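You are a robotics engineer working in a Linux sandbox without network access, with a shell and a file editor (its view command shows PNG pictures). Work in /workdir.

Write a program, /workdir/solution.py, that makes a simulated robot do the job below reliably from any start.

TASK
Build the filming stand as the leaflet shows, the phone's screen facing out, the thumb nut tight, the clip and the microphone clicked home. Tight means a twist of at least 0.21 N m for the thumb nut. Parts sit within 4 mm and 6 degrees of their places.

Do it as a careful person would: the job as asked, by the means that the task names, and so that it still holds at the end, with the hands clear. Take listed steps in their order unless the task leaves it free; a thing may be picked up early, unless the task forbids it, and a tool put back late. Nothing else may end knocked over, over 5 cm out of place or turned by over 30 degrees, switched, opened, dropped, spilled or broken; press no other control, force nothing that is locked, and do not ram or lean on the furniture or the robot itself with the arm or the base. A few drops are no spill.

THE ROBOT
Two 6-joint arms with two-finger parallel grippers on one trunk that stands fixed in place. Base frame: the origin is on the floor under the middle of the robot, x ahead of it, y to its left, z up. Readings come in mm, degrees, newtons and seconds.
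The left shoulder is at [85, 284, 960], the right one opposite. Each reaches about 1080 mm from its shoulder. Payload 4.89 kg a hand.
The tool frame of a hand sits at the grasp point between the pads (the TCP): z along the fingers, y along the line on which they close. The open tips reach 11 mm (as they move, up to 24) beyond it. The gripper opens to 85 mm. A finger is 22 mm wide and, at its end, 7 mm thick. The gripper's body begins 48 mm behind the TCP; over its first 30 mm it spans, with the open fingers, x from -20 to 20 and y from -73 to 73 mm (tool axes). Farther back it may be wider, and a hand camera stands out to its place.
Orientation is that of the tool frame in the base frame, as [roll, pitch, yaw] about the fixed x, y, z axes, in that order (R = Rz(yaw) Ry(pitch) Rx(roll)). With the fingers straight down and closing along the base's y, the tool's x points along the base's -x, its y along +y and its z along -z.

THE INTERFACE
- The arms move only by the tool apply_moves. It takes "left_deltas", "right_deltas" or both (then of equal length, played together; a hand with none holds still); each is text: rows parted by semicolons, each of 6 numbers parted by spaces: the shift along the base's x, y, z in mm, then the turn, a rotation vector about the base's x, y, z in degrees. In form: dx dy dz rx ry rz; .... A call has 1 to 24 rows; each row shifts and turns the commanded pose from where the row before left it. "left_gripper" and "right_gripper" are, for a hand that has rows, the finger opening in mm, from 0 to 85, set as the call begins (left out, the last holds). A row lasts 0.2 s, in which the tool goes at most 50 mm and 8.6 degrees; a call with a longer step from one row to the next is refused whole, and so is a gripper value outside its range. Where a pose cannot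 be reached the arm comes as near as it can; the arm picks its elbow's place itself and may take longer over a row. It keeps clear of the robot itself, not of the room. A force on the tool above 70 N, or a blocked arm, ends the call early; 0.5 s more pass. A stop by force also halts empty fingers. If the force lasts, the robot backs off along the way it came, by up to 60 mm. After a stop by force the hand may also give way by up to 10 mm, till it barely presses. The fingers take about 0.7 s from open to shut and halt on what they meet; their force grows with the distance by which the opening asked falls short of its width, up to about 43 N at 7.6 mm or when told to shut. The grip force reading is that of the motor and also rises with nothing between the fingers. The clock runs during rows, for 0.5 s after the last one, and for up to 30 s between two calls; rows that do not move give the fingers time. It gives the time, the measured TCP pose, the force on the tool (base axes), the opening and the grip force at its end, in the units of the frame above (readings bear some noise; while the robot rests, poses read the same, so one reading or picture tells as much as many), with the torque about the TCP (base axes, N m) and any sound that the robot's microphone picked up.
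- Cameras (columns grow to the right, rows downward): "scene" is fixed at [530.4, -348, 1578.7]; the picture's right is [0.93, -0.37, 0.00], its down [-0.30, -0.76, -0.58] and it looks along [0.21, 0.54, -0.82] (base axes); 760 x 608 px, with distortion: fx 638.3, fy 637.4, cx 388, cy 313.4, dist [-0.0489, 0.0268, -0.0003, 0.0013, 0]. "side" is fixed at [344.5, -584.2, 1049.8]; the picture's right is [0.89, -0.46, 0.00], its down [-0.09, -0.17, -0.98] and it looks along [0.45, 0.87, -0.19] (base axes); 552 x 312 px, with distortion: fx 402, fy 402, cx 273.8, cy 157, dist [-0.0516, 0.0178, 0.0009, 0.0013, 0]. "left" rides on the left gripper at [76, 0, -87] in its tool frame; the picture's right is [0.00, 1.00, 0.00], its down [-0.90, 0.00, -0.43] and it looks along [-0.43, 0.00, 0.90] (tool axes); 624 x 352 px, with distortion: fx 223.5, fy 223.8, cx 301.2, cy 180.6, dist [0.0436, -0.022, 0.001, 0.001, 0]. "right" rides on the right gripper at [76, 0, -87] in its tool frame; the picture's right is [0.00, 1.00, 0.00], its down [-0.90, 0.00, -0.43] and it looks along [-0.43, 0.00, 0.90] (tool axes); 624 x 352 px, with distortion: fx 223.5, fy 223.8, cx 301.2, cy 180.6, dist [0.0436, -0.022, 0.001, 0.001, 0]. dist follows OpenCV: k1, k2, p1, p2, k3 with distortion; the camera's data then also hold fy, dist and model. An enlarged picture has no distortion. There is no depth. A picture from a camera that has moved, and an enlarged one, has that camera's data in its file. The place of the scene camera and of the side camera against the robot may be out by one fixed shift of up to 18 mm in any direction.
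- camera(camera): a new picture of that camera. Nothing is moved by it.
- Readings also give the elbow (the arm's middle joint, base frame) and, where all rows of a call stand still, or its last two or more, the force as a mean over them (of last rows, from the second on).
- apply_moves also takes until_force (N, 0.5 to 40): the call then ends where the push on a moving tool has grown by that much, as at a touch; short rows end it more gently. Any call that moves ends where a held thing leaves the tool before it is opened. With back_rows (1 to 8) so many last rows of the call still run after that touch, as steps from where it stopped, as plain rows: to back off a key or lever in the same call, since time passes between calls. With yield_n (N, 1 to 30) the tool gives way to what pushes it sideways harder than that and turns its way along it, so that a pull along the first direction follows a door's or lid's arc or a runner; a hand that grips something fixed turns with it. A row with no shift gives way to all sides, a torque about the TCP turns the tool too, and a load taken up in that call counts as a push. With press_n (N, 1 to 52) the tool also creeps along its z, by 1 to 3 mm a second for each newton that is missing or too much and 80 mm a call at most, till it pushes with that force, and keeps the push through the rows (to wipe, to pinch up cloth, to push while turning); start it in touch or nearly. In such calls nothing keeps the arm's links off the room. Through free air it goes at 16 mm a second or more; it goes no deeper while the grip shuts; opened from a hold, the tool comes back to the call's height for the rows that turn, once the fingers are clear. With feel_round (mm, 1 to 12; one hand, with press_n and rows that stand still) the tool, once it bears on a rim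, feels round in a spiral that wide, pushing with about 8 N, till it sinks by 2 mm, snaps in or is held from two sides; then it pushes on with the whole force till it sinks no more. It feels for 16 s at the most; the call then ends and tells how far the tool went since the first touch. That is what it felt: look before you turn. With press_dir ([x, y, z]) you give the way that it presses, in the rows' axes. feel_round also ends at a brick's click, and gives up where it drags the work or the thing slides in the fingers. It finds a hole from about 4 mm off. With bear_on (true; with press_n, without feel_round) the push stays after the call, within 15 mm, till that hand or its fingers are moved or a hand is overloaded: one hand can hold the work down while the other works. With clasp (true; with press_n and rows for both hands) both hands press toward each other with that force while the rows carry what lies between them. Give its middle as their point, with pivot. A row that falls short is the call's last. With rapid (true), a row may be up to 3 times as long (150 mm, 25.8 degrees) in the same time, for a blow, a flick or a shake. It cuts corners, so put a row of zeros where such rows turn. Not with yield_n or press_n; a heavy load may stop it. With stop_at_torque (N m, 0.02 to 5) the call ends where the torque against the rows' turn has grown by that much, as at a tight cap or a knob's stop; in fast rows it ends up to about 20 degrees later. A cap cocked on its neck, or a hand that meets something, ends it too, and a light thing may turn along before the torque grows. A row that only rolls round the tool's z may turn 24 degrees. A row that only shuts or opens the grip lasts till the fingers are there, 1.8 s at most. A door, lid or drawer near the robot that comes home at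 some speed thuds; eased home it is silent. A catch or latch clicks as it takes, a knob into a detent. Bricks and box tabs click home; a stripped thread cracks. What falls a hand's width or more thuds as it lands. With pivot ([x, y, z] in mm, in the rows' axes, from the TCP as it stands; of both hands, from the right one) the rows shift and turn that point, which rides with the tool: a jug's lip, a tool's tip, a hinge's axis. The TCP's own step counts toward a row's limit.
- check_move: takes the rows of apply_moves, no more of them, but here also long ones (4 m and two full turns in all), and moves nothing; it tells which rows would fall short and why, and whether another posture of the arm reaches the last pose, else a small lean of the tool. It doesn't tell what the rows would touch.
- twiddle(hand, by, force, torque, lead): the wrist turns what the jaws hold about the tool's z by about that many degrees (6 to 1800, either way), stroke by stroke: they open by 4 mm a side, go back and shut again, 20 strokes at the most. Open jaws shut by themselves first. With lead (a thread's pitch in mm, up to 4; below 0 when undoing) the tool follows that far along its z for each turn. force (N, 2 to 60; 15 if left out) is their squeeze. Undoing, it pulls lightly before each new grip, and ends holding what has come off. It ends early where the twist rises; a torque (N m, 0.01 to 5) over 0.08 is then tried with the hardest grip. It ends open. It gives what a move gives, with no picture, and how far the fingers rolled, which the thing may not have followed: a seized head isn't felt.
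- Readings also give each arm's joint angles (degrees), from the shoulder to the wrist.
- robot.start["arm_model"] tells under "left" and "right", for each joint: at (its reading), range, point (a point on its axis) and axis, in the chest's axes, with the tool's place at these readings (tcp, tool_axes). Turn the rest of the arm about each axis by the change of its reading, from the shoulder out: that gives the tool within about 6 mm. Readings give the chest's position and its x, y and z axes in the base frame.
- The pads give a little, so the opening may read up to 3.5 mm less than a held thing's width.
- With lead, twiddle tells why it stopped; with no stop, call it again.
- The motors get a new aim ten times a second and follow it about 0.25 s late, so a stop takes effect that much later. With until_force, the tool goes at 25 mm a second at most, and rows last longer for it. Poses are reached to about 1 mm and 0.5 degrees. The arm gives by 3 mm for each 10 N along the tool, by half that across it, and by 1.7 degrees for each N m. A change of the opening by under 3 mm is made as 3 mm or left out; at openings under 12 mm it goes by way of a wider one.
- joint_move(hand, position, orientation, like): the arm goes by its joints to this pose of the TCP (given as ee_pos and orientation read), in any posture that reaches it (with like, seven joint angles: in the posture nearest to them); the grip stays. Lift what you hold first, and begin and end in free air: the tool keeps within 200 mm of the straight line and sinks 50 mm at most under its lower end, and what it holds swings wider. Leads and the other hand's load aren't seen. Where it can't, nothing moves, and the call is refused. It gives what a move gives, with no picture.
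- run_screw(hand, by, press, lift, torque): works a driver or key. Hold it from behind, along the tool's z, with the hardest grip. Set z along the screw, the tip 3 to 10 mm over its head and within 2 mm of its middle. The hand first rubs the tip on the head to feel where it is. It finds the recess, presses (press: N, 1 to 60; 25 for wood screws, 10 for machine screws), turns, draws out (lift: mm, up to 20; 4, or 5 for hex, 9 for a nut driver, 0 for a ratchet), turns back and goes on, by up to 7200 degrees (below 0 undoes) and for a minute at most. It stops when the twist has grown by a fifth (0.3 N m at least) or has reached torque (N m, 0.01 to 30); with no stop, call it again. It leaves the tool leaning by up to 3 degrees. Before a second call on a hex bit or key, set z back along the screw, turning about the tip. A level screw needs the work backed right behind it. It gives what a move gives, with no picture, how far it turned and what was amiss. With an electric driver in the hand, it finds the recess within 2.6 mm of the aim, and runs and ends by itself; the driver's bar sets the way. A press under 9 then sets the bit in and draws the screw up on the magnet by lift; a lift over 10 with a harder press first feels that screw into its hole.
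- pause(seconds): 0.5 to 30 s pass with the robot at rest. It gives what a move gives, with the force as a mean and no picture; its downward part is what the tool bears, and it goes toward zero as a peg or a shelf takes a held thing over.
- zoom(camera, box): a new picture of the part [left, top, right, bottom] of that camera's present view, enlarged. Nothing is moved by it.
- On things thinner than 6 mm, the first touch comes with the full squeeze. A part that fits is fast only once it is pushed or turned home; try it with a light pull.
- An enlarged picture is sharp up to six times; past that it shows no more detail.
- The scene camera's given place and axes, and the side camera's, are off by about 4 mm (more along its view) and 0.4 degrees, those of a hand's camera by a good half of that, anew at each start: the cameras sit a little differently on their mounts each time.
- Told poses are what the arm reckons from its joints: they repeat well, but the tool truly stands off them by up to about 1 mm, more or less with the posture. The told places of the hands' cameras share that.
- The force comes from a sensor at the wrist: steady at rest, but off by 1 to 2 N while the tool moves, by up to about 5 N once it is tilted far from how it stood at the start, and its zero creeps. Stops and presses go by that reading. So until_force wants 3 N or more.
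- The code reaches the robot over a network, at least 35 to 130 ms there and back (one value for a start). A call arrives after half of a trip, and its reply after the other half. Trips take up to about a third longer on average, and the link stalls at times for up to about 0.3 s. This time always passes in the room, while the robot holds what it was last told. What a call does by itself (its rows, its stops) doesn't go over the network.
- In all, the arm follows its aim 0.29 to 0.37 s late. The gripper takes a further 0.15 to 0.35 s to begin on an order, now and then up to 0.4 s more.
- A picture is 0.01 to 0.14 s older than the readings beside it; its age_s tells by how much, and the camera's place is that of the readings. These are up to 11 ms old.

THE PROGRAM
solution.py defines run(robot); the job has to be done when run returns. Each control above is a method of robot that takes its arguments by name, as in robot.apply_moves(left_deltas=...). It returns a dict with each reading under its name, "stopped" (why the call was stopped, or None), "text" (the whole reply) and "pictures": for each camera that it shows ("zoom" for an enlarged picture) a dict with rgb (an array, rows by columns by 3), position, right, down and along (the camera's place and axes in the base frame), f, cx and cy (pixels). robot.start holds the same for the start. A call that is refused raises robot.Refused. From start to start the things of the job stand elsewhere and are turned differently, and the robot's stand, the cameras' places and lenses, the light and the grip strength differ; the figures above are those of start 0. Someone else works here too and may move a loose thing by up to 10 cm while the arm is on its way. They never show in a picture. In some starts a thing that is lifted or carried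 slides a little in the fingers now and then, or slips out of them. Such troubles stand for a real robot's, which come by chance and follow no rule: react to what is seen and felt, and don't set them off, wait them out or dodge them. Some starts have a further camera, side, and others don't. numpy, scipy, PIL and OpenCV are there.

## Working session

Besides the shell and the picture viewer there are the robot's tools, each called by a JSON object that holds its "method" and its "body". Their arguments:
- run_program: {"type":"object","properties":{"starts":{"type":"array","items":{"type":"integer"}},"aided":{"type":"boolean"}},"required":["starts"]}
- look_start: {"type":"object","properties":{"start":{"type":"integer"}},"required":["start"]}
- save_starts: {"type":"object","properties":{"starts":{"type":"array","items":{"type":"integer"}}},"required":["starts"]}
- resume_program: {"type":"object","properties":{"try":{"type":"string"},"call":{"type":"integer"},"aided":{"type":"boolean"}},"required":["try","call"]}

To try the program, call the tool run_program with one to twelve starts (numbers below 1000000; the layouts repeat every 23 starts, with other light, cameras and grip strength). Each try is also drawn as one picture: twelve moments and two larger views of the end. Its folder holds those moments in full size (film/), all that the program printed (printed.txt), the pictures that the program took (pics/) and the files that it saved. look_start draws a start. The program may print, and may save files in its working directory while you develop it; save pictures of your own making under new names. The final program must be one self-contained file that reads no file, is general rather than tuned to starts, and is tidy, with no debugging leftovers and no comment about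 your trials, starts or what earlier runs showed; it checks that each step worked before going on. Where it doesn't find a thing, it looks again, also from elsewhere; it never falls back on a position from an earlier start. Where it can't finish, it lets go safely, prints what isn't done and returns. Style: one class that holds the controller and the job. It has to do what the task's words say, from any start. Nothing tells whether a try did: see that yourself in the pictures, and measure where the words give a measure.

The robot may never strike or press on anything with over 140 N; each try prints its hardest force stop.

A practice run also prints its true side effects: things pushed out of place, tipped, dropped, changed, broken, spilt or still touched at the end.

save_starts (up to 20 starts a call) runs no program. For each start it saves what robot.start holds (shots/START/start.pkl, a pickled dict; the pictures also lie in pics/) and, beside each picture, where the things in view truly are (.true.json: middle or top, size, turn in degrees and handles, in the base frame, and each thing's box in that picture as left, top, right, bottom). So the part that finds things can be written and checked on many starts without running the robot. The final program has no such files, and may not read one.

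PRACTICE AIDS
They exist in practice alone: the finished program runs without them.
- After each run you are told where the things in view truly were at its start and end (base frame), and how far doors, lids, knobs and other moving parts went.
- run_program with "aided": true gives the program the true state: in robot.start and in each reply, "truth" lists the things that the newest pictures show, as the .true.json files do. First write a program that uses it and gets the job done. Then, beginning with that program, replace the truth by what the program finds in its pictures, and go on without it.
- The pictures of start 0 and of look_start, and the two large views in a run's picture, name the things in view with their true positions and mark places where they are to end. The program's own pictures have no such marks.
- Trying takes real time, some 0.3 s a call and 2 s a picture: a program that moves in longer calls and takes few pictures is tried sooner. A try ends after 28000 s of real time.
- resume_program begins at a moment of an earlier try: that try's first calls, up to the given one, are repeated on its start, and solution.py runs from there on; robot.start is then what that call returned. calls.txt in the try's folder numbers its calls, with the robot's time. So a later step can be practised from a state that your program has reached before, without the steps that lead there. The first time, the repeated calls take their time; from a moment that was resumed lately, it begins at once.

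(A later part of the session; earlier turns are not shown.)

```bash
cd /workdir; sed -n 1,480p src/z_job.py
```

```text
# ---------------------------------------------------------------- the job

SEARCH_ORDER = ('leaflet', 'base', 'bar', 'rest', 'phone', 'filter', 'bank', 'cradle', 'battery', 'foam',
                'nut', 'clip', 'mic', 'light', 'pole')
# How far a camera's pose may be off: as told, once it is calibrated, and against its own hand.
AS_TOLD = {'left': (2, 2, 4.5, 0.2, 0.2, 0.2), 'right': (2, 2, 4.5, 0.2, 0.2, 0.2), 'scene': (4, 4, 12, 0.3, 0.3, 0.3)}
CALIBRATED = dict.fromkeys(AS_TOLD, (1.5, 1.5, 2, 0.12, 0.12, 0.12))
OWN_CAMERA = (0.6, 0.6, 1.0, 0.08, 0.08, 0.08)
# How far a part's pose may be off: in the fingers (tool axes), and on the stand.
IN_HAND = (2.5, 0.3, 2.5, 0.4, 4, 0.5)
ON_STAND = (2, 2, 0.7, 0.4, 0.4, 1.5)
IN_SEAT = (2, 2, 4, 2, 2, 3)
# Where else to look for it: slid in the fingers, and pushed aside with the stand.
SLIDES = np.array([shift(x, 0, z) @ turn('y', pitch) for x, z, pitch in
                   product(range(-30, 31, 3), range(-21, 43, 3), range(-24, 25, 3))])
PUSHES = np.array([shift(x, y) @ turn('z', yaw) for x, y, yaw in
                   product(range(-12, 13, 3), range(-12, 13, 3), range(-6, 7, 3))])
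# Scores from which a search's result is possible, likely and sure.
FOUND, LIKELY, SURE = 0.33, 0.42, 0.5
# Fingers that stand closer than this have nothing between them.
EMPTY = 1.3
# Distances and elevations from which a camera overlooks a part of the table.
OVERVIEW = (280, 350, 430, 550), (40, 55, 70, 85)
# How far a part may seem to be off a seat in which it sits well.
SEATED = np.array([3, 3, 2.5, 4, 4, 4])
GIVE = np.array([0.15, 0.15, 0.35])
SNAP_FITS = ('clip', 'mic')
NUT_TORQUE = 0.3
MOST_PUSH = 55.0
# How deep a part has to be in its seat to stay there.
ENGAGED = 8.0
DETOUR = 4.0
HARD_TO_REACH = ('battery', 'filter', 'phone')
# Parts that pass close by a taller neighbour come in from this far off along their y axis.
BYPASS = {'phone': -20, 'battery': 20}
SLACK = {'clip': 5.0, 'mic': 5.0}


class StandBuilder:
    """Controls the robot and builds the stand."""

    def __init__(self, robot):
        self.robot, self.reading = robot, robot.start
        self.lenses = robot.start['pictures']
        self.mount_errors = dict.fromkeys(AS_TOLD, np.eye(4))
        self.whites = dict.fromkeys(AS_TOLD, np.array([180.0, 169, 150]))
        self.table = None
        self.things = {}
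        self.clutter = UNSURVEYED
        self.mounted = []
        self.held = None
        self.just_seen = set()
        self.unoriented = set()
        self.clicked = self.slipped = self.tight = False
        self.free = np.zeros(3)
        self.setbacks = {name: np.zeros((2, len(grips.pose))) for name, grips in GRIPS.items()}

    # ---- readings and simple moves

    def call(self, control, **arguments):
        self.reading = getattr(self.robot, control)(**arguments)
        self.clicked |= any(sound in self.reading['text'] for sound in ('heard: snap', 'heard: click'))
        self.slipped |= 'left the tool' in (self.reading['stopped'] or '')
        return self.reading['stopped']

    def tool(self, hand):
        rotation = Rotation.from_euler('xyz', self.reading[hand + '_orientation'], degrees=True)
        return frame(rotation.as_matrix(), self.reading[hand + '_ee_pos'])

    def joints(self, hand):
        return np.delete(self.reading[hand + '_joint angles'], 2)

    def width(self, hand):
        return float(np.clip(self.reading[hand + '_width'], 0, 85))

    def force(self, hand):
        return np.array(self.reading[hand + '_wrist_force'])

    def rows(self, hand, steps, **options):
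        text = '; '.join(' '.join(f'{number:.3f}' for number in step) for step in steps)
        return self.call('apply_moves', **{hand + '_deltas': text}, **options)

    def nudge(self, hand, way, **options):
        return self.rows(hand, [np.r_[way, 0, 0, 0] / 2] * 2, **options)

    def follow(self, hand, poses, **options):
        """Leads the tool through poses, one row each; returns why it was stopped, if it was."""
        for first in range(0, len(poses), 24):
            path = [self.tool(hand), *poses[first:first + 24]]
            steps = np.array([pose_step(start, end) for start, end in zip(path, path[1:])])
            if np.linalg.norm(steps[0, :3]) > 49 or np.linalg.norm(steps[0, 3:]) > 8.5:
                return 'the tool is off its path'
            stopped = self.rows(hand, steps, **options)
            if stopped:
                return stopped
        return None

    def line(self, hand, goal, pace=15.0, **options):
        """Moves the tool straight to a pose, by pace (mm) a row."""
        start = self.tool(hand)
        step = pose_step(start, goal)
        count = int(max(np.linalg.norm(step[:3]) / pace, np.linalg.norm(step[3:]) / 5)) + 1
        return self.follow(hand, [apply_step(start, step * (i + 1) / count) for i in range(count)], **options)

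    def settle(self, hand, goal):
        """Works off the small sideways error that friction in the joints leaves."""
        for _ in range(5):
            error = goal[:3, 3] - self.tool(hand)[:3, 3]
            if np.hypot(*error[:2]) < 0.35:
                return
            self.nudge(hand, 0.6 * error)

    def ease(self, hand):
        """Gives way till the force on the tool is about what it was in free air."""
        for _ in range(3):
            extra = self.force(hand) - self.free
            if np.linalg.norm(extra) < 4:
                return
            self.nudge(hand, 0.8 * GIVE * extra)

    def grip(self, hand, opening):
        """Sets the fingers' opening and waits till they stand."""
        self.rows(hand, np.zeros((4, 6)), **{hand + '_gripper': float(opening)})
        for _ in range(3):
            before = self.width(hand)
            if abs(before - opening) < 1 or self.reading[hand + '_finger_force'] > 25:
                return
            self.call('pause', seconds=0.5)
            if abs(self.width(hand) - before) < 0.3:
                return

    # ---- moving through the room

    def known(self):
        """The poses of all things, a held one included."""
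        if self.held is None:
            return dict(self.things)
        return self.things | {self.held.name: self.tool(self.held.hand) @ inverse(self.held.grip)}

    def carries(self, hand):
        return self.held is not None and self.held.hand == hand

    def tool_balls(self, hand):
        balls = hand_balls(self.width(hand))
        if not self.carries(hand):
            return balls
        part = PART_BALLS[self.held.name]
        return np.vstack([np.c_[place(inverse(self.held.grip), part[:, :3]), part[:, 3]], balls])

    def robot_balls(self):
        balls = [arm_balls(hand, self.joints(hand), hand_balls(self.width(hand))) for hand in HANDS]
        return tuple(map(np.concatenate, zip(*balls)))

    def obstacles(self, things):
        """The room and some things in it, as a list of (shape, pose)."""
        return ([(shape, np.eye(4)) for shape in TRUNK] + [(shape, self.table) for shape in ROOM + self.clutter]
                + [(SHAPES[name], pose) for name, pose in things.items()])

    def surroundings(self, hand, others=()):
        """All that an arm has to keep clear of; others are postures that the other arm is going to take."""
        postures = [self.joints(OTHER[hand]), *others]
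        return self.obstacles(self.things) + [arm_obstacle(OTHER[hand], postures)]

    def travel(self, hand, goal):
        """Takes an arm to a posture through free air; tells whether it got there."""
        if self.carries(hand) and not self.holding():
            return False
        path = plan_path(hand, self.joints(hand), goal, self.tool_balls(hand), self.surroundings(hand),
                         TABLE_HEIGHT + 165)
        if path is None or self.follow(hand, thin_out(tool_pose(hand, path))):
            return False
        return np.linalg.norm(self.tool(hand)[:3, 3] - tool_pose(hand, goal)[:3, 3]) < 10

    def park(self, hand, others=()):
        """Takes an arm well out of the way."""
        postures = parking_postures(hand)
        postures = postures[arm_gap(hand, postures, self.tool_balls(hand), self.surroundings(hand, others)) > 25]
        outward = (tool_pose(hand, postures) @ SIDE[hand])[:, 1, 3] * SIDE[hand][1, 1]
        costs = strain(postures) + np.abs(postures - self.joints(hand)).sum(1) / 300 + np.abs(outward + 520) / 150
        return any(self.travel(hand, postures[i]) for i in np.argsort(costs)[:4])

    def reach(self, hand, pose):
        """Takes the tool to a pose through free air, parking the other arm if it is in the way."""
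        goal = joints_for(hand, pose)
        if np.isnan(goal[0]):
            return False
        if clearance(*arm_balls(hand, goal, self.tool_balls(hand)), self.surroundings(hand)[-1:]) > 15:
            if self.travel(hand, goal):
                return True
        self.park(OTHER[hand], np.linspace(self.joints(hand), goal, 4)[1:])
        return self.travel(hand, goal)

    # ---- pictures

    def camera(self, source):
        lens = self.lenses[source]
        if source in HANDS:
            return self.tool(source) @ HAND_CAMERA @ self.mount_errors[source]
        told = frame(np.c_[lens['right'], lens['down'], lens['along']], lens['position'])
        return rigid(told) @ self.mount_errors[source]

    def view(self, source, boxes):
        """A view made of enlargements of some boxes, given as fractions of the camera's picture."""
        size = np.tile(self.lenses[source]['rgb'].shape[1::-1], 2)
        tiles = [self.robot.zoom(camera=source, box=[round(float(v), 1) for v in box * size])['pictures']['zoom']
                 for box in np.asarray(boxes)]
        view = make_view(source, stitch(tiles) if len(tiles) > 1 else tiles[0], self.camera(source),
                         *self.robot_balls(), self.known())
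        white = None if self.table is None else table_white(view, self.table)
        view.white = self.whites[source] if white is None else white
        return view

    def panorama(self, source):
        return self.view(source, [(x, y, x + 0.52, y + 0.52) for x, y in product((0, 0.48), repeat=2)])

    def close_views(self, points, sources=tuple(AS_TOLD)):
        """An enlarged view of some points from each camera that has them in sight."""
        views = []
        for source in sources:
            camera = self.camera(source)
            spots = picture_spots(self.lenses[source], place(inverse(camera), points))
            seen = ((spots > 0) & (spots < 1)).all(1) & past_balls(points, camera[:3, 3], *self.robot_balls())
            if seen.mean() > 0.25:
                low, high = spots[seen].min(0), spots[seen].max(0)
                half = np.clip(0.57 * (high - low).max(), 1 / 12, 0.5)
                middle = ((low + high) / 2).clip(half, 1 - half)
                views.append(self.view(source, [np.r_[middle - half, middle + half]]))
        return views

    def go_and_watch(self, hand, points, distances, elevations, shunned=(), others=()):
        """Takes a hand to where its camera sees most of some points, from another side than some shunned eyes.

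        others: postures that the other arm is going to take, the first one while it is watched.
        """
        target, now = points.mean(0), self.joints(hand)
        postures, cameras = viewpoints(hand, target, distances, elevations)
        postures, cameras = np.vstack([[now], postures]), np.vstack([[self.camera(hand)], cameras])
        eyes, spots = cameras[:, :3, 3], picture_spots(self.lenses[hand], place(inverse(cameras), points))
        seen = ((spots > 0.05) & (spots < (0.95, 0.85))).all(-1)
        costs = (strain(postures) + np.abs(postures - now).sum(1) / 500
                 + np.linalg.norm(eyes - target, axis=1) / 400 + 4 * (1 - seen.mean(1)))
        costs[0] -= 0.2
        for eye in shunned:
            costs += 5 * np.exp(-np.linalg.norm(unit(eyes - target) - unit(eye - target), axis=1) / 0.25)
        best = np.argsort(costs)[:900]
        best = best[arm_gap(hand, postures[best], self.tool_balls(hand), self.surroundings(hand, others)) > 25][:80]
        other = OTHER[hand]
        balls = arm_balls(other, others[0] if len(others) else self.joints(other), hand_balls(self.width(other)))
        for i in best:
            own = arm_balls(hand, postures[i], self.tool_balls(hand))
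            costs[i] += 4 * np.mean(seen[i] & ~(past_balls(points, eyes[i], *balls) & past_balls(points, eyes[i], *own)))
        return any(i == 0 or self.travel(hand, postures[i]) for i in sorted(best, key=costs.__getitem__)[:4])

    def watch_anew(self, points, views, distances, elevations):
        """Takes a hand, if possible a free and near one, to see some points from a new side; gives that hand."""
        middle = points.mean(0)
        eyes = both_sides([view.camera[:3, 3] for view in views], middle)
        hands = sorted(self.nearest_hands(middle), key=self.carries)
        return list(islice((hand for hand in hands if self.go_and_watch(hand, points, distances, elevations, eyes)), 1))

    # ---- finding the parts

    def survey(self):
        """Finds the table and looks it over from several sides."""
        views = [self.panorama(source) for source in ('scene', *HANDS)]
        self.table = find_table(views)[0]
        for hand, across in zip(HANDS, (-400, 0)):
            area = grid(np.linspace(-280, 280, 6) + across, np.linspace(-330, 150, 5)).reshape(-1, 3)
            for _ in range(2):
                eyes = [view.camera[:3, 3] for view in views if view.source in HANDS]
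                if self.go_and_watch(hand, place(self.table, area), (400, 470, 550, 650), (45, 55, 65, 75, 85), eyes):
                    views.append(self.panorama(hand))
        return views

    def search(self, name, views, around=None, radius=0.0, fallen=False, mounts=None):
        """The best pose for a thing on the table, or near a point of it, and its score."""
        cell = 10.0 if name == 'leaflet' else 5.0 if around is None else 4.0
        spots = place(self.table, grid(np.arange(-670, 670, cell), np.arange(-355, 355, cell))).reshape(-1, 3)[:, :2]
        if around is not None:
            spots = spots[np.linalg.norm(spots - around[:2], axis=1) < radius]
        if self.clutter is not UNSURVEYED:
            points = np.c_[spots, np.full(len(spots), TABLE_HEIGHT + 40)]
            spots = spots[clearance(points[:, None], 0.0, [(shape, self.table) for shape in self.clutter]) > -4]
        found, rough = [(None, 0.0)], [np.zeros((0, 4, 4))]
        fallen = fallen and name in SEATS
        for resting in RESTING[name] + ON_EDGE.get(name, []) if fallen else AS_LAID_OUT.get(name, [np.eye(4)]):
            for rise in (0, 10, 20) if fallen else (0,):
                poses = table_poses(name, shift(z=rise) @ resting, spots, views, cell)
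                rough.append(front_runners(name, poses, views, cell, 6) if len(poses) else poses)
                if rise == 0:
                    found.append(best_pose(name, rough[-1], views, play(name, resting), cell, mounts))
        if fallen:
            pose, score = propped_pose(name, np.vstack(rough), views, mounts)
            found.append((pose, score - 0.04))
        if name in SLOTS and 'rest' in self.things:
            poses = slot_poses(name, self.things['rest'], range(-45, 46, 3), (-20, 20), (-3, 0, 3), fallen)
            found.append(best_pose(name, poses, views, SLOTTED, 3.0, mounts))
        return max(found, key=lambda result: result[1])

    def find(self, name, views, **options):
        """Takes the result of a search as a thing's pose if it is good enough; gives its score."""
        pose, score = self.search(name, views, **options)
        if score > FOUND:
            self.things[name] = pose
        return score

    def calibrate(self, views):
        """Fits the cameras' mounting errors together with the poses of the things found so far."""
        guesses = [guess(name, pose, play(name, pose), views) for name, pose in without(self.things, 'leaflet').items()]
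        errors = fit(guesses, AS_TOLD, reach=4)
        self.things.update({item.name: item.pose for item in guesses})
        self.correct(views, errors)

    def correct(self, views, errors):
        for source, error in errors.items():
            self.mount_errors[source] = self.mount_errors[source] @ error
            for view in views:
                if view.source == source:
                    view.camera = view.camera @ error

    def take_stock(self, views):
        """Finds the parts on the table and calibrates the cameras by them; gives each part's score."""
        for source in AS_TOLD:
            whites = [table_white(view, self.table) for view in views if view.source == source]
            whites = [white for white in whites if white is not None]
            if whites:
                self.whites[source] = np.median(whites, axis=0)
        for view in views:
            view.things, view.white = self.things, self.whites[view.source]
        fixed, views = views[0], views[:0:-1]
        scores = {}
        for name in SEARCH_ORDER:
            scores[name] = self.find(name, views, mounts=AS_TOLD if name in SEARCH_ORDER[:3] else None)
            if name == 'rest':
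                self.calibrate(views)
            if name == 'clip':
                self.correct([fixed], {'scene': camera_shift(fixed, without(self.things, 'leaflet'))})
                views.append(fixed)
                self.calibrate(views)
        self.calibrate(views)
        for name in SEARCH_ORDER:
            if scores[name] < SURE + 0.12:
                scores[name] = self.find(name, views)
        return without(scores, 'leaflet')

    def nearest_hands(self, point):
        return sorted(HANDS, key=lambda hand: np.linalg.norm(place(SIDE[hand], ARM_FOOT) - point))

    def sightings(self, name, around):
        """Looks round a point, then all over the table, from ever new sides; yields a thing's poses and scores."""
        views, places = [], [] if around is None else [around] * 2
        for middle in places + [place(self.table, (x, -130, 0)) for x in (-430, -150, 130) * 2]:
            views[:0] = map(self.panorama, self.watch_anew(patch(middle), views, *OVERVIEW))
            if len(views) >= 2:
                near = around if len(views) == 2 else None
                pose, score = self.search(name, [*views[:3], self.panorama('scene')], near, 300, fallen=True)
                if score > FOUND:
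                    yield pose, score

    def confirm(self, name, pose):
        """Searches again, in enlarged views, where a thing may be; gives the pose and its score."""
        points = place(pose @ shift(*SHAPES[name].middle), wall(*np.outer(SHAPES[name].half + 15, (-1, 1))))
        views = self.close_views(points)
        views[:0] = self.close_views(points, self.watch_anew(points, views, *OVERVIEW))
        pose, score = self.search(name, views, place(pose, CORES[name][0]), 45, fallen=True)
        if name == 'filter' and score > FOUND:
            # It is nearly square.
            pose, score = best_pose(name, flipped(name, pose, 'y', np.array([0, 90])), views, PROPPED, 3.0)
        return pose, score if len(views) > 1 else 0.7 * score

    def look_for(self, name, around=None):
        """Finds a thing that isn't where it was thought to be, in any pose."""
        former = {part: self.things.pop(part) for part in (name, *(self.mounted if name == 'base' else ()))
                  if part in self.things}
        best, most = None, LIKELY
        for sighting, first in self.sightings(name, around):
            pose, score = self.confirm(name, sighting)
            score = max(score, (score + first) / 2)
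            if score > most:
                best, most = pose, score
            if score > SURE:
                break
        if best is None:
            self.things.update(former)
            raise RuntimeError(f'the {name} is nowhere to be seen')
        self.things[name] = best
        self.things.update((part, self.seat_of(part)) for part in self.mounted if part not in self.things)
        self.just_seen.add(name)
        self.unoriented |= {name} & MARKS.keys()

    def displaced(self, hand, name):
        """Those of a part and its loose neighbours that seem to have been moved."""
        here, names = self.things[name][:3, 3], set()
        views = [self.view(hand, [(0, 0, 1, 1)]), *self.close_views(patch(here), ['scene'])]
        for other, pose in without(self.things, 'leaflet', *self.just_seen, *self.mounted).items():
            (score,), (shown,) = evidence(other, pose[None], views, 3.0)
            if other == name or (np.linalg.norm(pose[:3, 3] - here) < 220 and shown > 0.3 and score < 0.35):
                found, merit = self.search(other, views, place(pose, CORES[other][0]), 125)
                if merit > LIKELY and evidence(other, found[None], views, 3.0)[0][0] > score + 0.12:
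                    if np.linalg.norm(place(found - pose, SHAPES[other].middle)) > 4:
                        names.add(other)
        return names

    def orient(self, name, either_end):
        """Makes sure which face of the phone is its screen and, if in doubt, which end of a part is its top."""
        pose, views = self.things[name], []
        middle, (width, _, height) = place(pose, SHAPES[name].middle), SHAPES[name].half
        face = place(pose, grid(np.linspace(-width, width, 4), np.linspace(0, 2 * height, 3)).reshape(-1, 3)[:, [0, 2, 1]])
        eyes = [middle + pose[:3, :3] @ (turn('y', angle)[:3, 0] * 300) for angle in range(0, 360, 30)]
        hands = self.nearest_hands(middle)
        for hand in hands[0], *hands, *hands:
            if self.go_and_watch(hand, face, (250, 330, 430), (25, 35, 45, 65), eyes):
                views += self.close_views(face, [hand])
                eyes.append(self.camera(hand)[:3, 3])
            front = sum(screen_votes(self.things[name], view) for view in views) if name == 'phone' else 1.0
            pose = self.things[name] if front >= 0 else flipped(name, self.things[name], 'z')
            top = sum(top_votes(name, pose, view) for view in views) if either_end else 1.0
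            if abs(front) > 0.45 and (abs(top) > 0.45 or (name == 'phone' and pose[2, 1] < -0.8)):
                break
        self.things[name] = pose if top >= 0 else flipped(name, pose, 'y')
        if abs(top) > 0.2:
            self.unoriented.discard(name)

    # ---- planning

    def layout_before(self, name, things):
        """The other things as they will stand when a part's turn comes, and that part's place."""
        things = dict(things)
        for part, (parent, seat, _) in SEATS.items():
            if part == name:
                return self.obstacles(without(things, name)), things[parent] @ seat
            if part not in self.mounted:
                things[part] = things[parent] @ seat

    def spots_for(self, name, things, upright):
        """Where a part can be put down among some things."""
        spots = free_spots(name, self.table, things, upright)
        if name in SLOTS:
            spots += list(slot_poses(name, self.things['rest'], (0, -20, 20), [SLOTS[name]], [0], not upright))
        return spots

    def next_move(self, name, site=None):
        """The move of a part to its seat, or else to a spot from which its seat is easier to reach.

        With a site, the part has to make room for the base there.
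        """
        later, seat = self.layout_before(name, self.things if site is None else self.things | {'base': site})
        now, here = self.obstacles(without(self.things, name)), self.things[name]
        taking, seating = pick_options(name, here, later), seat_options(name, seat, later)
        direct = taking.cost + seating.cost + self.setbacks[name] + (0 if site is None else np.inf)
        if direct.min() > seating.cost.min() + DETOUR:
            spots = [here] + self.spots_for(name, now + later, lean(here) < 10)
            options = [pick_options(name, here, now)] + [grip_options(name, spot, LIFT) for spot in spots[1:]]
            awkward, unchecked = (lean(np.array(spots)) > 10) + 2.0 * (name in SLOTS), np.arange(len(spots)) > 0
            for _ in range(60):
                costs = np.array([option.cost for option in options]) + (awkward + 0.3 * unchecked)[:, None, None]
                costs[0] += self.setbacks[name]
                route = cheapest_route(costs, np.r_[direct.min() + awkward[0], (costs[1:] + seating.cost).min((1, 2))])
                if not route:
                    break
                states = [state for state, _, _ in route if unchecked[state]]
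                if not states:
                    state, hand, index = route[0]
                    return plan_move(name, hand, index, options[0], options[state], spots[state])
                for state in states:
                    options[state], unchecked[state] = grip_options(name, spots[state], LIFT, now + later), False
        if np.isfinite(direct.min()):
            return plan_move(name, *np.unravel_index(direct.argmin(), direct.shape), taking, seating)
        return None

    def site_cost(self, things, takings, limit=np.inf):
        """How hard the whole job is in a layout: first by reach alone, then among the things; inf if over a limit."""
        costs = dict.fromkeys(takings, 0.0)
        for thorough, name in product((False, True), sorted(takings, key=lambda name: name not in HARD_TO_REACH)):
            later, seat = self.layout_before(name, things)
            seating = seat_options(name, seat, later if thorough else None).cost
            taking = pick_options(name, things[name], later).cost if thorough and name in SLOTS else takings[name]
            detour = np.inf if name in SLOTS else seating.min() + DETOUR
```

```bash
cd /workdir; sed -n 481,960p src/z_job.py
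```

```text
            costs[name] = min((taking + seating).min(), detour, 30)
            if np.linalg.norm(list(costs.values())) > limit:
                return np.inf
        return np.linalg.norm(list(costs.values()))

    def base_move(self, site, things):
        """The move of the base to a site among some things, and its cost."""
        room = self.obstacles(without(things, 'base'))
        taking, leaving = (grip_options('base', pose, LIFT, room, 35) for pose in (self.things['base'], site))
        costs = taking.cost + leaving.cost + self.setbacks['base']
        return plan_move('base', *np.unravel_index(costs.argmin(), costs.shape), taking, leaving, site), costs.min()

    def choose_site(self):
        """Where the base has all seats within reach, and the parts in its way there; None if it stands well."""
        takings = {name: pick_options(name, self.things[name], self.obstacles(without(self.things, name))).cost
                   for name in SEATS}
        best, least = None, self.site_cost(self.things, takings)
        if least < 10:
            return None
        loose = {name: self.things[name] for name in SEATS if name not in SLOTS}
        fixed = self.obstacles(without(self.things, 'base', *loose))
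        for site, effort, blocking in base_sites(self.things['base'], self.table, fixed, loose):
            if effort + 7 > least:
                break
            things = without(self.things, *blocking) | {'base': site}
            if seat_options('nut', self.layout_before('nut', things)[1]).cost.min() < 2:
                cost = effort + self.site_cost(things, takings, min(least - effort - 1, 29))
                if cost < least and (cost := cost + self.base_move(site, things)[1]) < least:
                    best, least = (site, blocking), cost
        return best

    # ---- handling

    def make_way(self, move):
        """Puts the other arm clear of a move, and where it can watch the seat."""
        name, other = move.name, OTHER[move.hand]
        target = self.layout_before(name, self.things)[1] if move.spot is None else move.spot
        rise = SEATS[name][2] + 8 if move.spot is None else LIFT
        start, end = self.things[name] @ move.take, target @ move.leave
        postures = joints_for(move.hand, np.array([
            shift(z=rise) @ end, end, shift(z=rise + 50) @ end, end @ shift(z=-move.back),
            start, start @ shift(z=-move.back), shift(z=170) @ start]))
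        postures = postures[~np.isnan(postures[:, 0])]
        if move.spot is None or slotted(name, target):
            own = (tool_pose(move.hand, postures[0]) @ HAND_CAMERA)[:3, 3]
            eyes = [*both_sides([own], target[:3, 3]), self.camera('scene')[:3, 3]]
            if self.go_and_watch(other, joint_points(name, shift(z=rise) @ target, target),
                                 (220, 300, 400, 520), (10, 25, 40), eyes, postures):
                return
        if arm_gap(other, self.joints(other), self.tool_balls(other), self.surroundings(other, postures)[-1:]) < 20:
            self.park(other, postures)

    def locate(self, hand, name):
        """Measures a loose part from close by; finds it and its neighbours anew if they have been moved."""
        pose, mounts = self.things[name], CALIBRATED | {hand: (1e-3,) * 6}
        views, middle = self.close_views(place(pose, PART_BALLS[name][:, :3])), level_frame(name, pose)
        part = likeliest(name, pose, middle @ PUSHES @ inverse(middle) @ pose, play(name, pose), views, middle, mounts)
        fit([part], mounts, reach=3)
        self.things[name] = part.pose
        moved = self.displaced(hand, name) | (set() if part.support > SUPPORTED else {name})
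        for other in sorted(moved, key=SEARCH_ORDER.index):
            self.look_for(other, self.things[other][:3, 3])
        return not moved

    def pick_up(self, move):
        """Grips a part and lifts it; tells whether the hand has it."""
        name, hand = move.name, move.hand
        hover = move.take @ shift(z=-move.back)
        self.grip(hand, move.opening)
        if not self.reach(hand, self.things[name] @ hover):
            return False
        if not self.locate(hand, name):
            move.outdated = True
            return False
        self.just_seen.clear()
        goal = self.things[name] @ move.take
        self.line(hand, self.things[name] @ hover)
        if not self.line(hand, goal, pace=5, until_force=8):
            self.settle(hand, goal)
            off = to_twist(inverse(goal) @ self.tool(hand)) * [1, 0, 1, 0, 1, 0]
            self.grip(hand, SOFT_GRIPS.get(name, 0))
            self.held = SimpleNamespace(name=name, hand=hand, width=move.width, grip=move.leave @ from_twist(off),
                                        origin=goal @ inverse(move.leave), views=[])
            self.slipped = self.clicked = False
            if self.holding():
                del self.things[name]
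                self.line(hand, shift(z=LIFT) @ self.tool(hand), pace=8)
                return True
        self.let_go(move)
        return False

    def holding(self):
        """Whether the hand has its part the way it took it."""
        if self.held is None or self.slipped:
            return False
        width = SOFT_GRIPS.get(self.held.name, self.held.width)
        return abs(self.width(self.held.hand) - width) < min(4, 0.7 * width)

    def regain(self):
        """After a slip, measures anew what the fingers still have; tells whether they have the part."""
        if self.held is None or self.holding():
            return self.holding()
        self.call('pause', seconds=1.0)
        name, self.held.width = self.held.name, self.width(self.held.hand)
        self.slipped = self.held.width < EMPTY
        if not self.slipped and not self.gauge(self.known()[name]):
            self.slipped = name in SOFT_GRIPS
        return self.holding()

    def let_go(self, move):
        """Opens the fingers and draws the hand back."""
        self.held = None
        self.grip(move.hand, opening_for(move.width))
        self.line(move.hand, self.tool(move.hand) @ shift(z=-move.back))

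    def host_guess(self, host, seat, views, mounts):
        """A guess at the pose of a thing on which a part has its seat."""
        seat = shift(*seat[:3, 3])
        poses = seat @ PUSHES @ inverse(seat) @ self.things[host]
        return likeliest(host, self.things[host], poses, ON_STAND, views, seat, mounts)

    def gauge(self, target, host=None):
        """Measures the held part in the fingers, and also what it goes on; tells whether both showed."""
        if not self.holding():
            return False
        name, hand = self.held.name, self.held.hand
        tool, pose, mounts = self.tool(hand), self.known()[name], CALIBRATED | {hand: OWN_CAMERA}
        views = self.close_views(joint_points(name, pose, target))
        part = likeliest(name, pose, tool @ SLIDES @ inverse(self.held.grip), IN_HAND, views, tool, mounts,
                         gripped_shape(name, self.held.grip[:3, 1]))
        hosts = [self.host_guess(host, target, views + self.held.views, mounts)] if host else []
        fit([part, *hosts], mounts, reach=3)
        if refuted(part):
            return False
        self.held.grip = inverse(part.pose) @ tool
        for found in hosts:
            if refuted(found):
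                self.held.views = []
                self.look_for('rest' if host == 'rest' else 'base', target[:3, 3])
                return False
            self.held.views = self.held.views or [view for view in views if view.source == hand]
            self.move_along(host, found.pose @ inverse(self.things[host]))
        return True

    def move_along(self, name, motion):
        """Corrects the pose of a part of the stand and of all that sits on it."""
        self.things[name] = rigid(motion @ self.things[name])
        for part in self.mounted:
            if SEATS[part][0] == name:
                self.move_along(part, motion)

    def can_leave(self, pose):
        """Whether the hand, as it now holds the part, can bring it down to a pose and open there."""
        hand, width = self.held.hand, self.held.width
        joints = joints_for(hand, key_poses(pose @ self.held.grip, 30, 20))
        return np.isfinite(joints).all() and all(
            arm_gap(hand, postures, hand_balls(opening), self.obstacles(self.things)).min() > -1.5
            for postures, opening in ((joints[::2], width), (joints[1::2], opening_for(width))))

    def height_over(self, target):
        return (inverse(target) @ self.known()[self.held.name])[2, 3]

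    def lower(self, target, end, force, entry=0.0):
        """Lowers the held part toward a place till it bears on something; slowly where a touch is due."""
        heights = [self.height_over(target)]
        while heights[-1] > end:
            near = heights[-1] < end + 9 or abs(heights[-1] - entry) < 5
            heights.append(max(end, heights[-1] - (1.5 if near else 4)))
        self.follow(self.held.hand, list(target @ shift(z=heights[1:]) @ self.held.grip), until_force=force)
        return self.height_over(target)

    def feel_round(self, hand):
        """Lets the held part, which bears on a rim, find its way in."""
        self.rows(hand, np.zeros((6, 6)), press_n=9, press_dir=[0, 0, -1], feel_round=4)

    def put_down(self, move, spot):
        """Stands the held part on a spot; tells whether it did."""
        hand, rest = move.hand, self.things['rest']
        if not self.reach(hand, shift(z=LIFT) @ spot @ self.held.grip):
            return False
        if not (self.gauge(spot, 'rest' if slotted(move.name, spot) else None) and self.can_leave(spot)):
            return False
        spot = self.things['rest'] @ inverse(rest) @ spot
        self.line(hand, shift(z=25) @ spot @ self.held.grip)
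        self.settle(hand, shift(z=25) @ spot @ self.held.grip)
        self.free = self.force(hand)
        if not self.line(hand, shift(z=6) @ spot @ self.held.grip, pace=4, until_force=8):
            self.line(hand, shift(z=-6) @ spot @ self.held.grip, pace=1.5, until_force=8)
        elif slotted(move.name, spot) and self.holding():
            self.feel_round(hand)
        if not self.holding() or (self.known()[move.name] - spot)[2, 3] > 6:
            return False
        self.ease(hand)
        self.things[move.name] = spot
        self.let_go(move)
        return True

    def put_back(self, move):
        """Puts the held part where it came from or on a free spot, or else lowers it till it bears on something."""
        hand, origin = move.hand, self.held.origin
        spots = self.spots_for(move.name, self.obstacles(self.things), lean(origin) < 10)
        spots.sort(key=lambda spot: np.linalg.norm(pose_step(origin, spot) * [1, 1, 1, 3, 3, 3]))
        for spot in islice(filter(self.can_leave, spots if slotted(move.name, origin) else [origin, *spots]), 2):
            self.line(hand, shift(z=30) @ self.tool(hand))
            if self.put_down(move, spot) or not self.regain():
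                return
        self.reach(hand, shift(z=2 * LIFT) @ origin @ self.held.grip)
        self.line(hand, shift(z=TABLE_HEIGHT + 25 - self.tool(hand)[2, 3]) @ self.tool(hand), pace=4, until_force=8)
        self.let_go(move)

    def give_up(self, move):
        """Frees the hand of a part whose move has failed; tells whether that may have been left in its seat."""
        name = move.name
        move.outdated = not self.holding()
        kept = self.regain()
        off = (inverse(self.seat_of(name)) @ self.known()[name])[:3, 3] if move.spot is None else np.full(3, np.inf)
        over_seat = np.hypot(*off[:2]) < 8
        if kept and not (over_seat and off[2] < SEATS[name][2] - ENGAGED):
            self.put_back(move)
            over_seat = False
        if self.held:
            self.let_go(move)
        return over_seat

    def seat_of(self, name):
        return self.things[SEATS[name][0]] @ SEATS[name][1]

    def come_over(self, move):
        """Brings the held part over its seat by way of a pose from which the seat shows."""
        name, hand, depth = move.name, move.hand, SEATS[move.name][2]
        things, ways = self.obstacles(self.things), []
        for share, aside, rise in product((1, 0.4, 0), (50, 25, 0), (40, 30, 20)):
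            above = shift(0, share * BYPASS.get(name, 0), depth + rise)
            tool = self.seat_of(name) @ above @ self.held.grip
            way = shift(*(unit(tool[:3, 0] * [1, 1, 0])[:, None] * np.linspace(-aside, 0, 4))) @ tool
            joints = joints_for(hand, way)
            if np.isfinite(joints).all():
                gap = arm_gap(hand, joints, self.tool_balls(hand), things).min()
                cost = max(strain(joints).max(), 3) + max(10 - gap, 0) - 4 * share - aside / 20 - rise / 20
                ways.append((cost, way[0], above))
        if not ways:
            return False
        _, start, above = min(ways, key=lambda way: way[0])
        if not (self.reach(hand, start) and self.gauge(self.seat_of(name), SEATS[name][0])):
            return False
        if not self.can_leave(self.seat_of(name) @ shift(z=max(LET_GO[name], depth - ENGAGED))):
            return False
        return not self.line(hand, self.seat_of(name) @ above @ self.held.grip)

    def insert(self, move):
        """Lines the held part up with its seat and lowers it in; tells whether it went in."""
        name, hand = move.name, move.hand
        parent, _, depth = SEATS[name]
        home, end = LET_GO[name] + SLACK.get(name, 2.5), LET_GO[name] - (name != 'filter') * 4
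        for attempt in range(3):
            self.line(hand, self.seat_of(name) @ shift(z=depth + 9) @ self.held.grip, pace=5, until_force=8)
            if not self.gauge(self.seat_of(name), parent):
                return False
            entry = self.seat_of(name) @ shift(z=depth + 3) @ self.held.grip
            self.line(hand, entry, pace=4)
            self.settle(hand, entry)
            self.free = self.force(hand)
            height = self.lower(self.seat_of(name), end, 7, depth)
            if attempt and height > max(home, depth - 4) and self.holding():
                self.feel_round(hand)
                height = self.height_over(self.seat_of(name))
            for force in (12, 20, 30):
                if home < height < depth - 4 and self.holding():
                    self.ease(hand)
                    self.move_along(parent, shift(*(self.known()[name] - self.seat_of(name))[:2, 3]))
                    height = self.lower(self.seat_of(name), end, force)
            if height <= home or (attempt and height < depth - ENGAGED) or not self.holding():
                return self.holding()
        return False

    def press(self, hand, lowest, most):
        """Pushes straight down, harder and harder, till a click is heard, the force is spent or the tool is low."""
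        for _ in range(30):
            if self.clicked or (self.force(hand) - self.free)[2] > most or self.tool(hand)[2, 3] < lowest:
                break
            if self.nudge(hand, (0, 0, -1.6)):
                break
        self.ease(hand)

    def press_down(self, move):
        """Presses a part home with the shut fingers."""
        name, hand = move.name, move.hand
        touch = pressing_pose(name, self.seat_of(name), move.leave)
        self.grip(hand, 0)
        if self.reach(hand, shift(z=SEATS[name][2] + 10) @ touch):
            self.free = self.force(hand)
            self.line(hand, shift(z=-3) @ touch, pace=3, until_force=8)
            self.press(hand, touch[2, 3] - 5, MOST_PUSH if name in SNAP_FITS else 25)
            self.line(hand, shift(z=SEATS[name][2] + 10) @ touch)

    def tighten(self, hand):
        """Screws the nut between the fingers down; tells whether the torque was reached."""
        for _ in range(6):
            self.call('twiddle', hand=hand, by=1800, force=15, torque=NUT_TORQUE, lead=1.25)
            if 'rose to the torque' in self.reading['text']:
                return True
        return False

    def tighten_again(self, move):
        """Takes hold of the nut on its thread and screws it down."""
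        tool = self.things['nut'] @ move.leave
        self.grip(move.hand, opening_for(move.width))
        if self.reach(move.hand, tool @ shift(z=-move.back)) and not self.line(move.hand, tool, pace=5, until_force=8):
            self.tight = self.tighten(move.hand)
        self.let_go(move)

    def put_on(self, move):
        """Sets the held part into its seat, drives it home and lets go."""
        name, hand = move.name, move.hand
        if not self.come_over(move) or not self.insert(move):
            return False
        if name in SNAP_FITS:
            self.press(hand, (self.seat_of(name) @ self.held.grip)[2, 3] - 5, MOST_PUSH)
        self.ease(hand)
        if name == 'nut':
            self.tight = self.tighten(hand)
        self.let_go(move)
        return True

    def offset(self, name):
        """Measures by what shifts and turns a part is off its seat; None if it isn't there.

        Only a good result is believed at first sight.
        """
        seat, views, off = self.seat_of(name), [], None
        self.things[name] = seat
        points = joint_points(name, seat, seat @ shift(z=-15), 200)
        poses = seat @ shift(z=np.arange(0, SEATS[name][2] + 4, 2))
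        for look in range(4):
            sources = self.watch_anew(points, views, (220, 300, 400), (15, 30, 45)) if look else AS_TOLD
            views += self.close_views(points, sources)
            part = likeliest(name, seat, poses, IN_SEAT, views, seat, CALIBRATED)
            host = self.host_guess(SEATS[name][0], seat, views, CALIBRATED)
            fit([part, host], CALIBRATED, reach=3)
            if part.support > SUPPORTED + 0.07 and part.seen > 50:
                off = to_twist(inverse(host.pose @ SEATS[name][1]) @ part.pose)
                if look > 1 or (np.abs(off) < SEATED).all():
                    break
        if off is None:
            del self.things[name]
        return off

    def secure(self, move):
        """Checks a part that has been left in its seat and drives it home if need be; tells whether it sits."""
        name = move.name
        for remedies_left in (2, 1, 0):
            off = self.offset(name)
            if off is None:
                return False
            fast = self.tight if name == 'nut' else self.clicked or name not in SNAP_FITS
            if (fast and off[2] < SEATED[2]) or not remedies_left or (np.abs(off) > 2 * SEATED)[[0, 1, 3, 4, 5]].any():
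                break
            self.tighten_again(move) if name == 'nut' else self.press_down(move)
        if (np.abs(off) > 2 * SEATED).any():
            self.things[name] = self.seat_of(name) @ from_twist(off)
            return False
        if not fast or off[2] > SEATED[2]:
            print(f'The {name} is in its seat, but it is not sure to be fully home.')
        self.mounted.append(name)
        return True

    def carry(self, move):
        """Carries out a move; tells whether the part has arrived."""
        name, hand = move.name, move.hand
        self.make_way(move)
        if self.pick_up(move):
            try:
                arrived = self.put_on(move) if move.spot is None else self.put_down(move, move.spot)
            finally:
                if self.held:
                    arrived = self.give_up(move)
            last_seen = self.tool(hand)[:3, 3]
            if arrived and (move.spot is not None or self.secure(move)):
                return True
            if name not in self.things:
                self.look_for(name, last_seen)
        if not move.outdated:
            self.setbacks[name][HANDS.index(hand), move.index] += 2
        return False

    def make_room(self, name):
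        """Moves a loose neighbour that keeps the hands from a part; tells whether there was one."""
        here = self.things[name]
        for other, pose in without(self.things, name, *self.mounted, *SLOTS).items():
            if other in SEATS and np.linalg.norm(pose[:3, 3] - here[:3, 3]) < 200:
                options = pick_options(name, here, self.obstacles(without(self.things, name, other)))
                move = np.isfinite(options.cost.min()) and self.next_move(other, self.things['base'])
                if move:
                    self.carry(move)
                    return True
        return False

    def shove(self, name):
        """Pushes a part that can't be gripped where it is over the table, with the fingertips."""
        pose, things = self.things[name], self.obstacles(without(self.things, name))
        plans = (plan_shove(name, pose, way, things) for way in shove_ways(name, pose, self.table, things))
        for hand, (over, start, end) in islice(filter(None, plans), 3):
            self.grip(hand, SHOVE_OPENING)
            if self.reach(hand, over):
                if not self.line(hand, start, pace=5, until_force=8):
                    self.line(hand, end, pace=5, until_force=15)
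                moved = shift(*self.tool(hand)[:2, 3] - start[:2, 3]) @ pose
                self.line(hand, shift(*0.1 * (start - end)[:2, 3]) @ self.tool(hand))
                self.line(hand, self.tool(hand) @ shift(z=-60))
                self.look_for(name, moved[:3, 3])
                return
        raise RuntimeError(f'the {name} is out of reach')

    # ---- the steps

    def bring(self, name, early=False):
        """Mounts a part; if early, only moves it where the growing stand would be in the way."""
        for _ in range(12):
            if name in self.unoriented:
                self.orient(name, True)
            move = self.next_move(name)
            if early and (move is None or move.spot is None):
                return
            if move is None:
                if not self.make_room(name):
                    self.shove(name)
            elif self.carry(move) and move.spot is None:
                return
        raise RuntimeError(f'the {name} would not go on')

    def move_base(self, site, blocking):
        for name in (*blocking, 'base'):
            for _ in range(4):
                move = self.base_move(site, self.things)[0] if name == 'base' else self.next_move(name, site)
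                if move and self.carry(move):
                    break
            else:
                raise RuntimeError(f'the {name} could not be moved')

    def get_bearings(self):
        """Finds the parts, whatever else stands on the table, and which way the phone faces."""
        views = self.survey()
        for name, score in self.take_stock(views).items():
            if score < LIKELY:
                self.look_for(name, self.things[name][:3, 3] if name in self.things else None)
        self.clutter = find_clutter(views, self.table)
        if (inverse(self.things['rest']) @ self.things['phone'])[1, 3] * SLOTS['phone'] < 0:
            self.things['rest'] = self.things['rest'] @ turn('z', 180)
        self.unoriented.clear()
        self.orient('phone', False)

    def build(self):
        self.get_bearings()
        choice = self.choose_site()
        if choice:
            self.move_base(*choice)
        for name in SEATS:
            if name == 'bar':
                for part in list(SEATS)[3:]:
                    if part not in SLOTS:
                        self.bring(part, early=True)
            self.bring(name)

    def run(self):
        try:
            self.build()
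        except (RuntimeError, self.robot.Refused) as trouble:
            print(f'Stopped: {trouble}. Not mounted:', ', '.join(name for name in SEATS if name not in self.mounted))
        for hand in HANDS:
            self.park(hand)


def run(robot):
    StandBuilder(robot).run()
```

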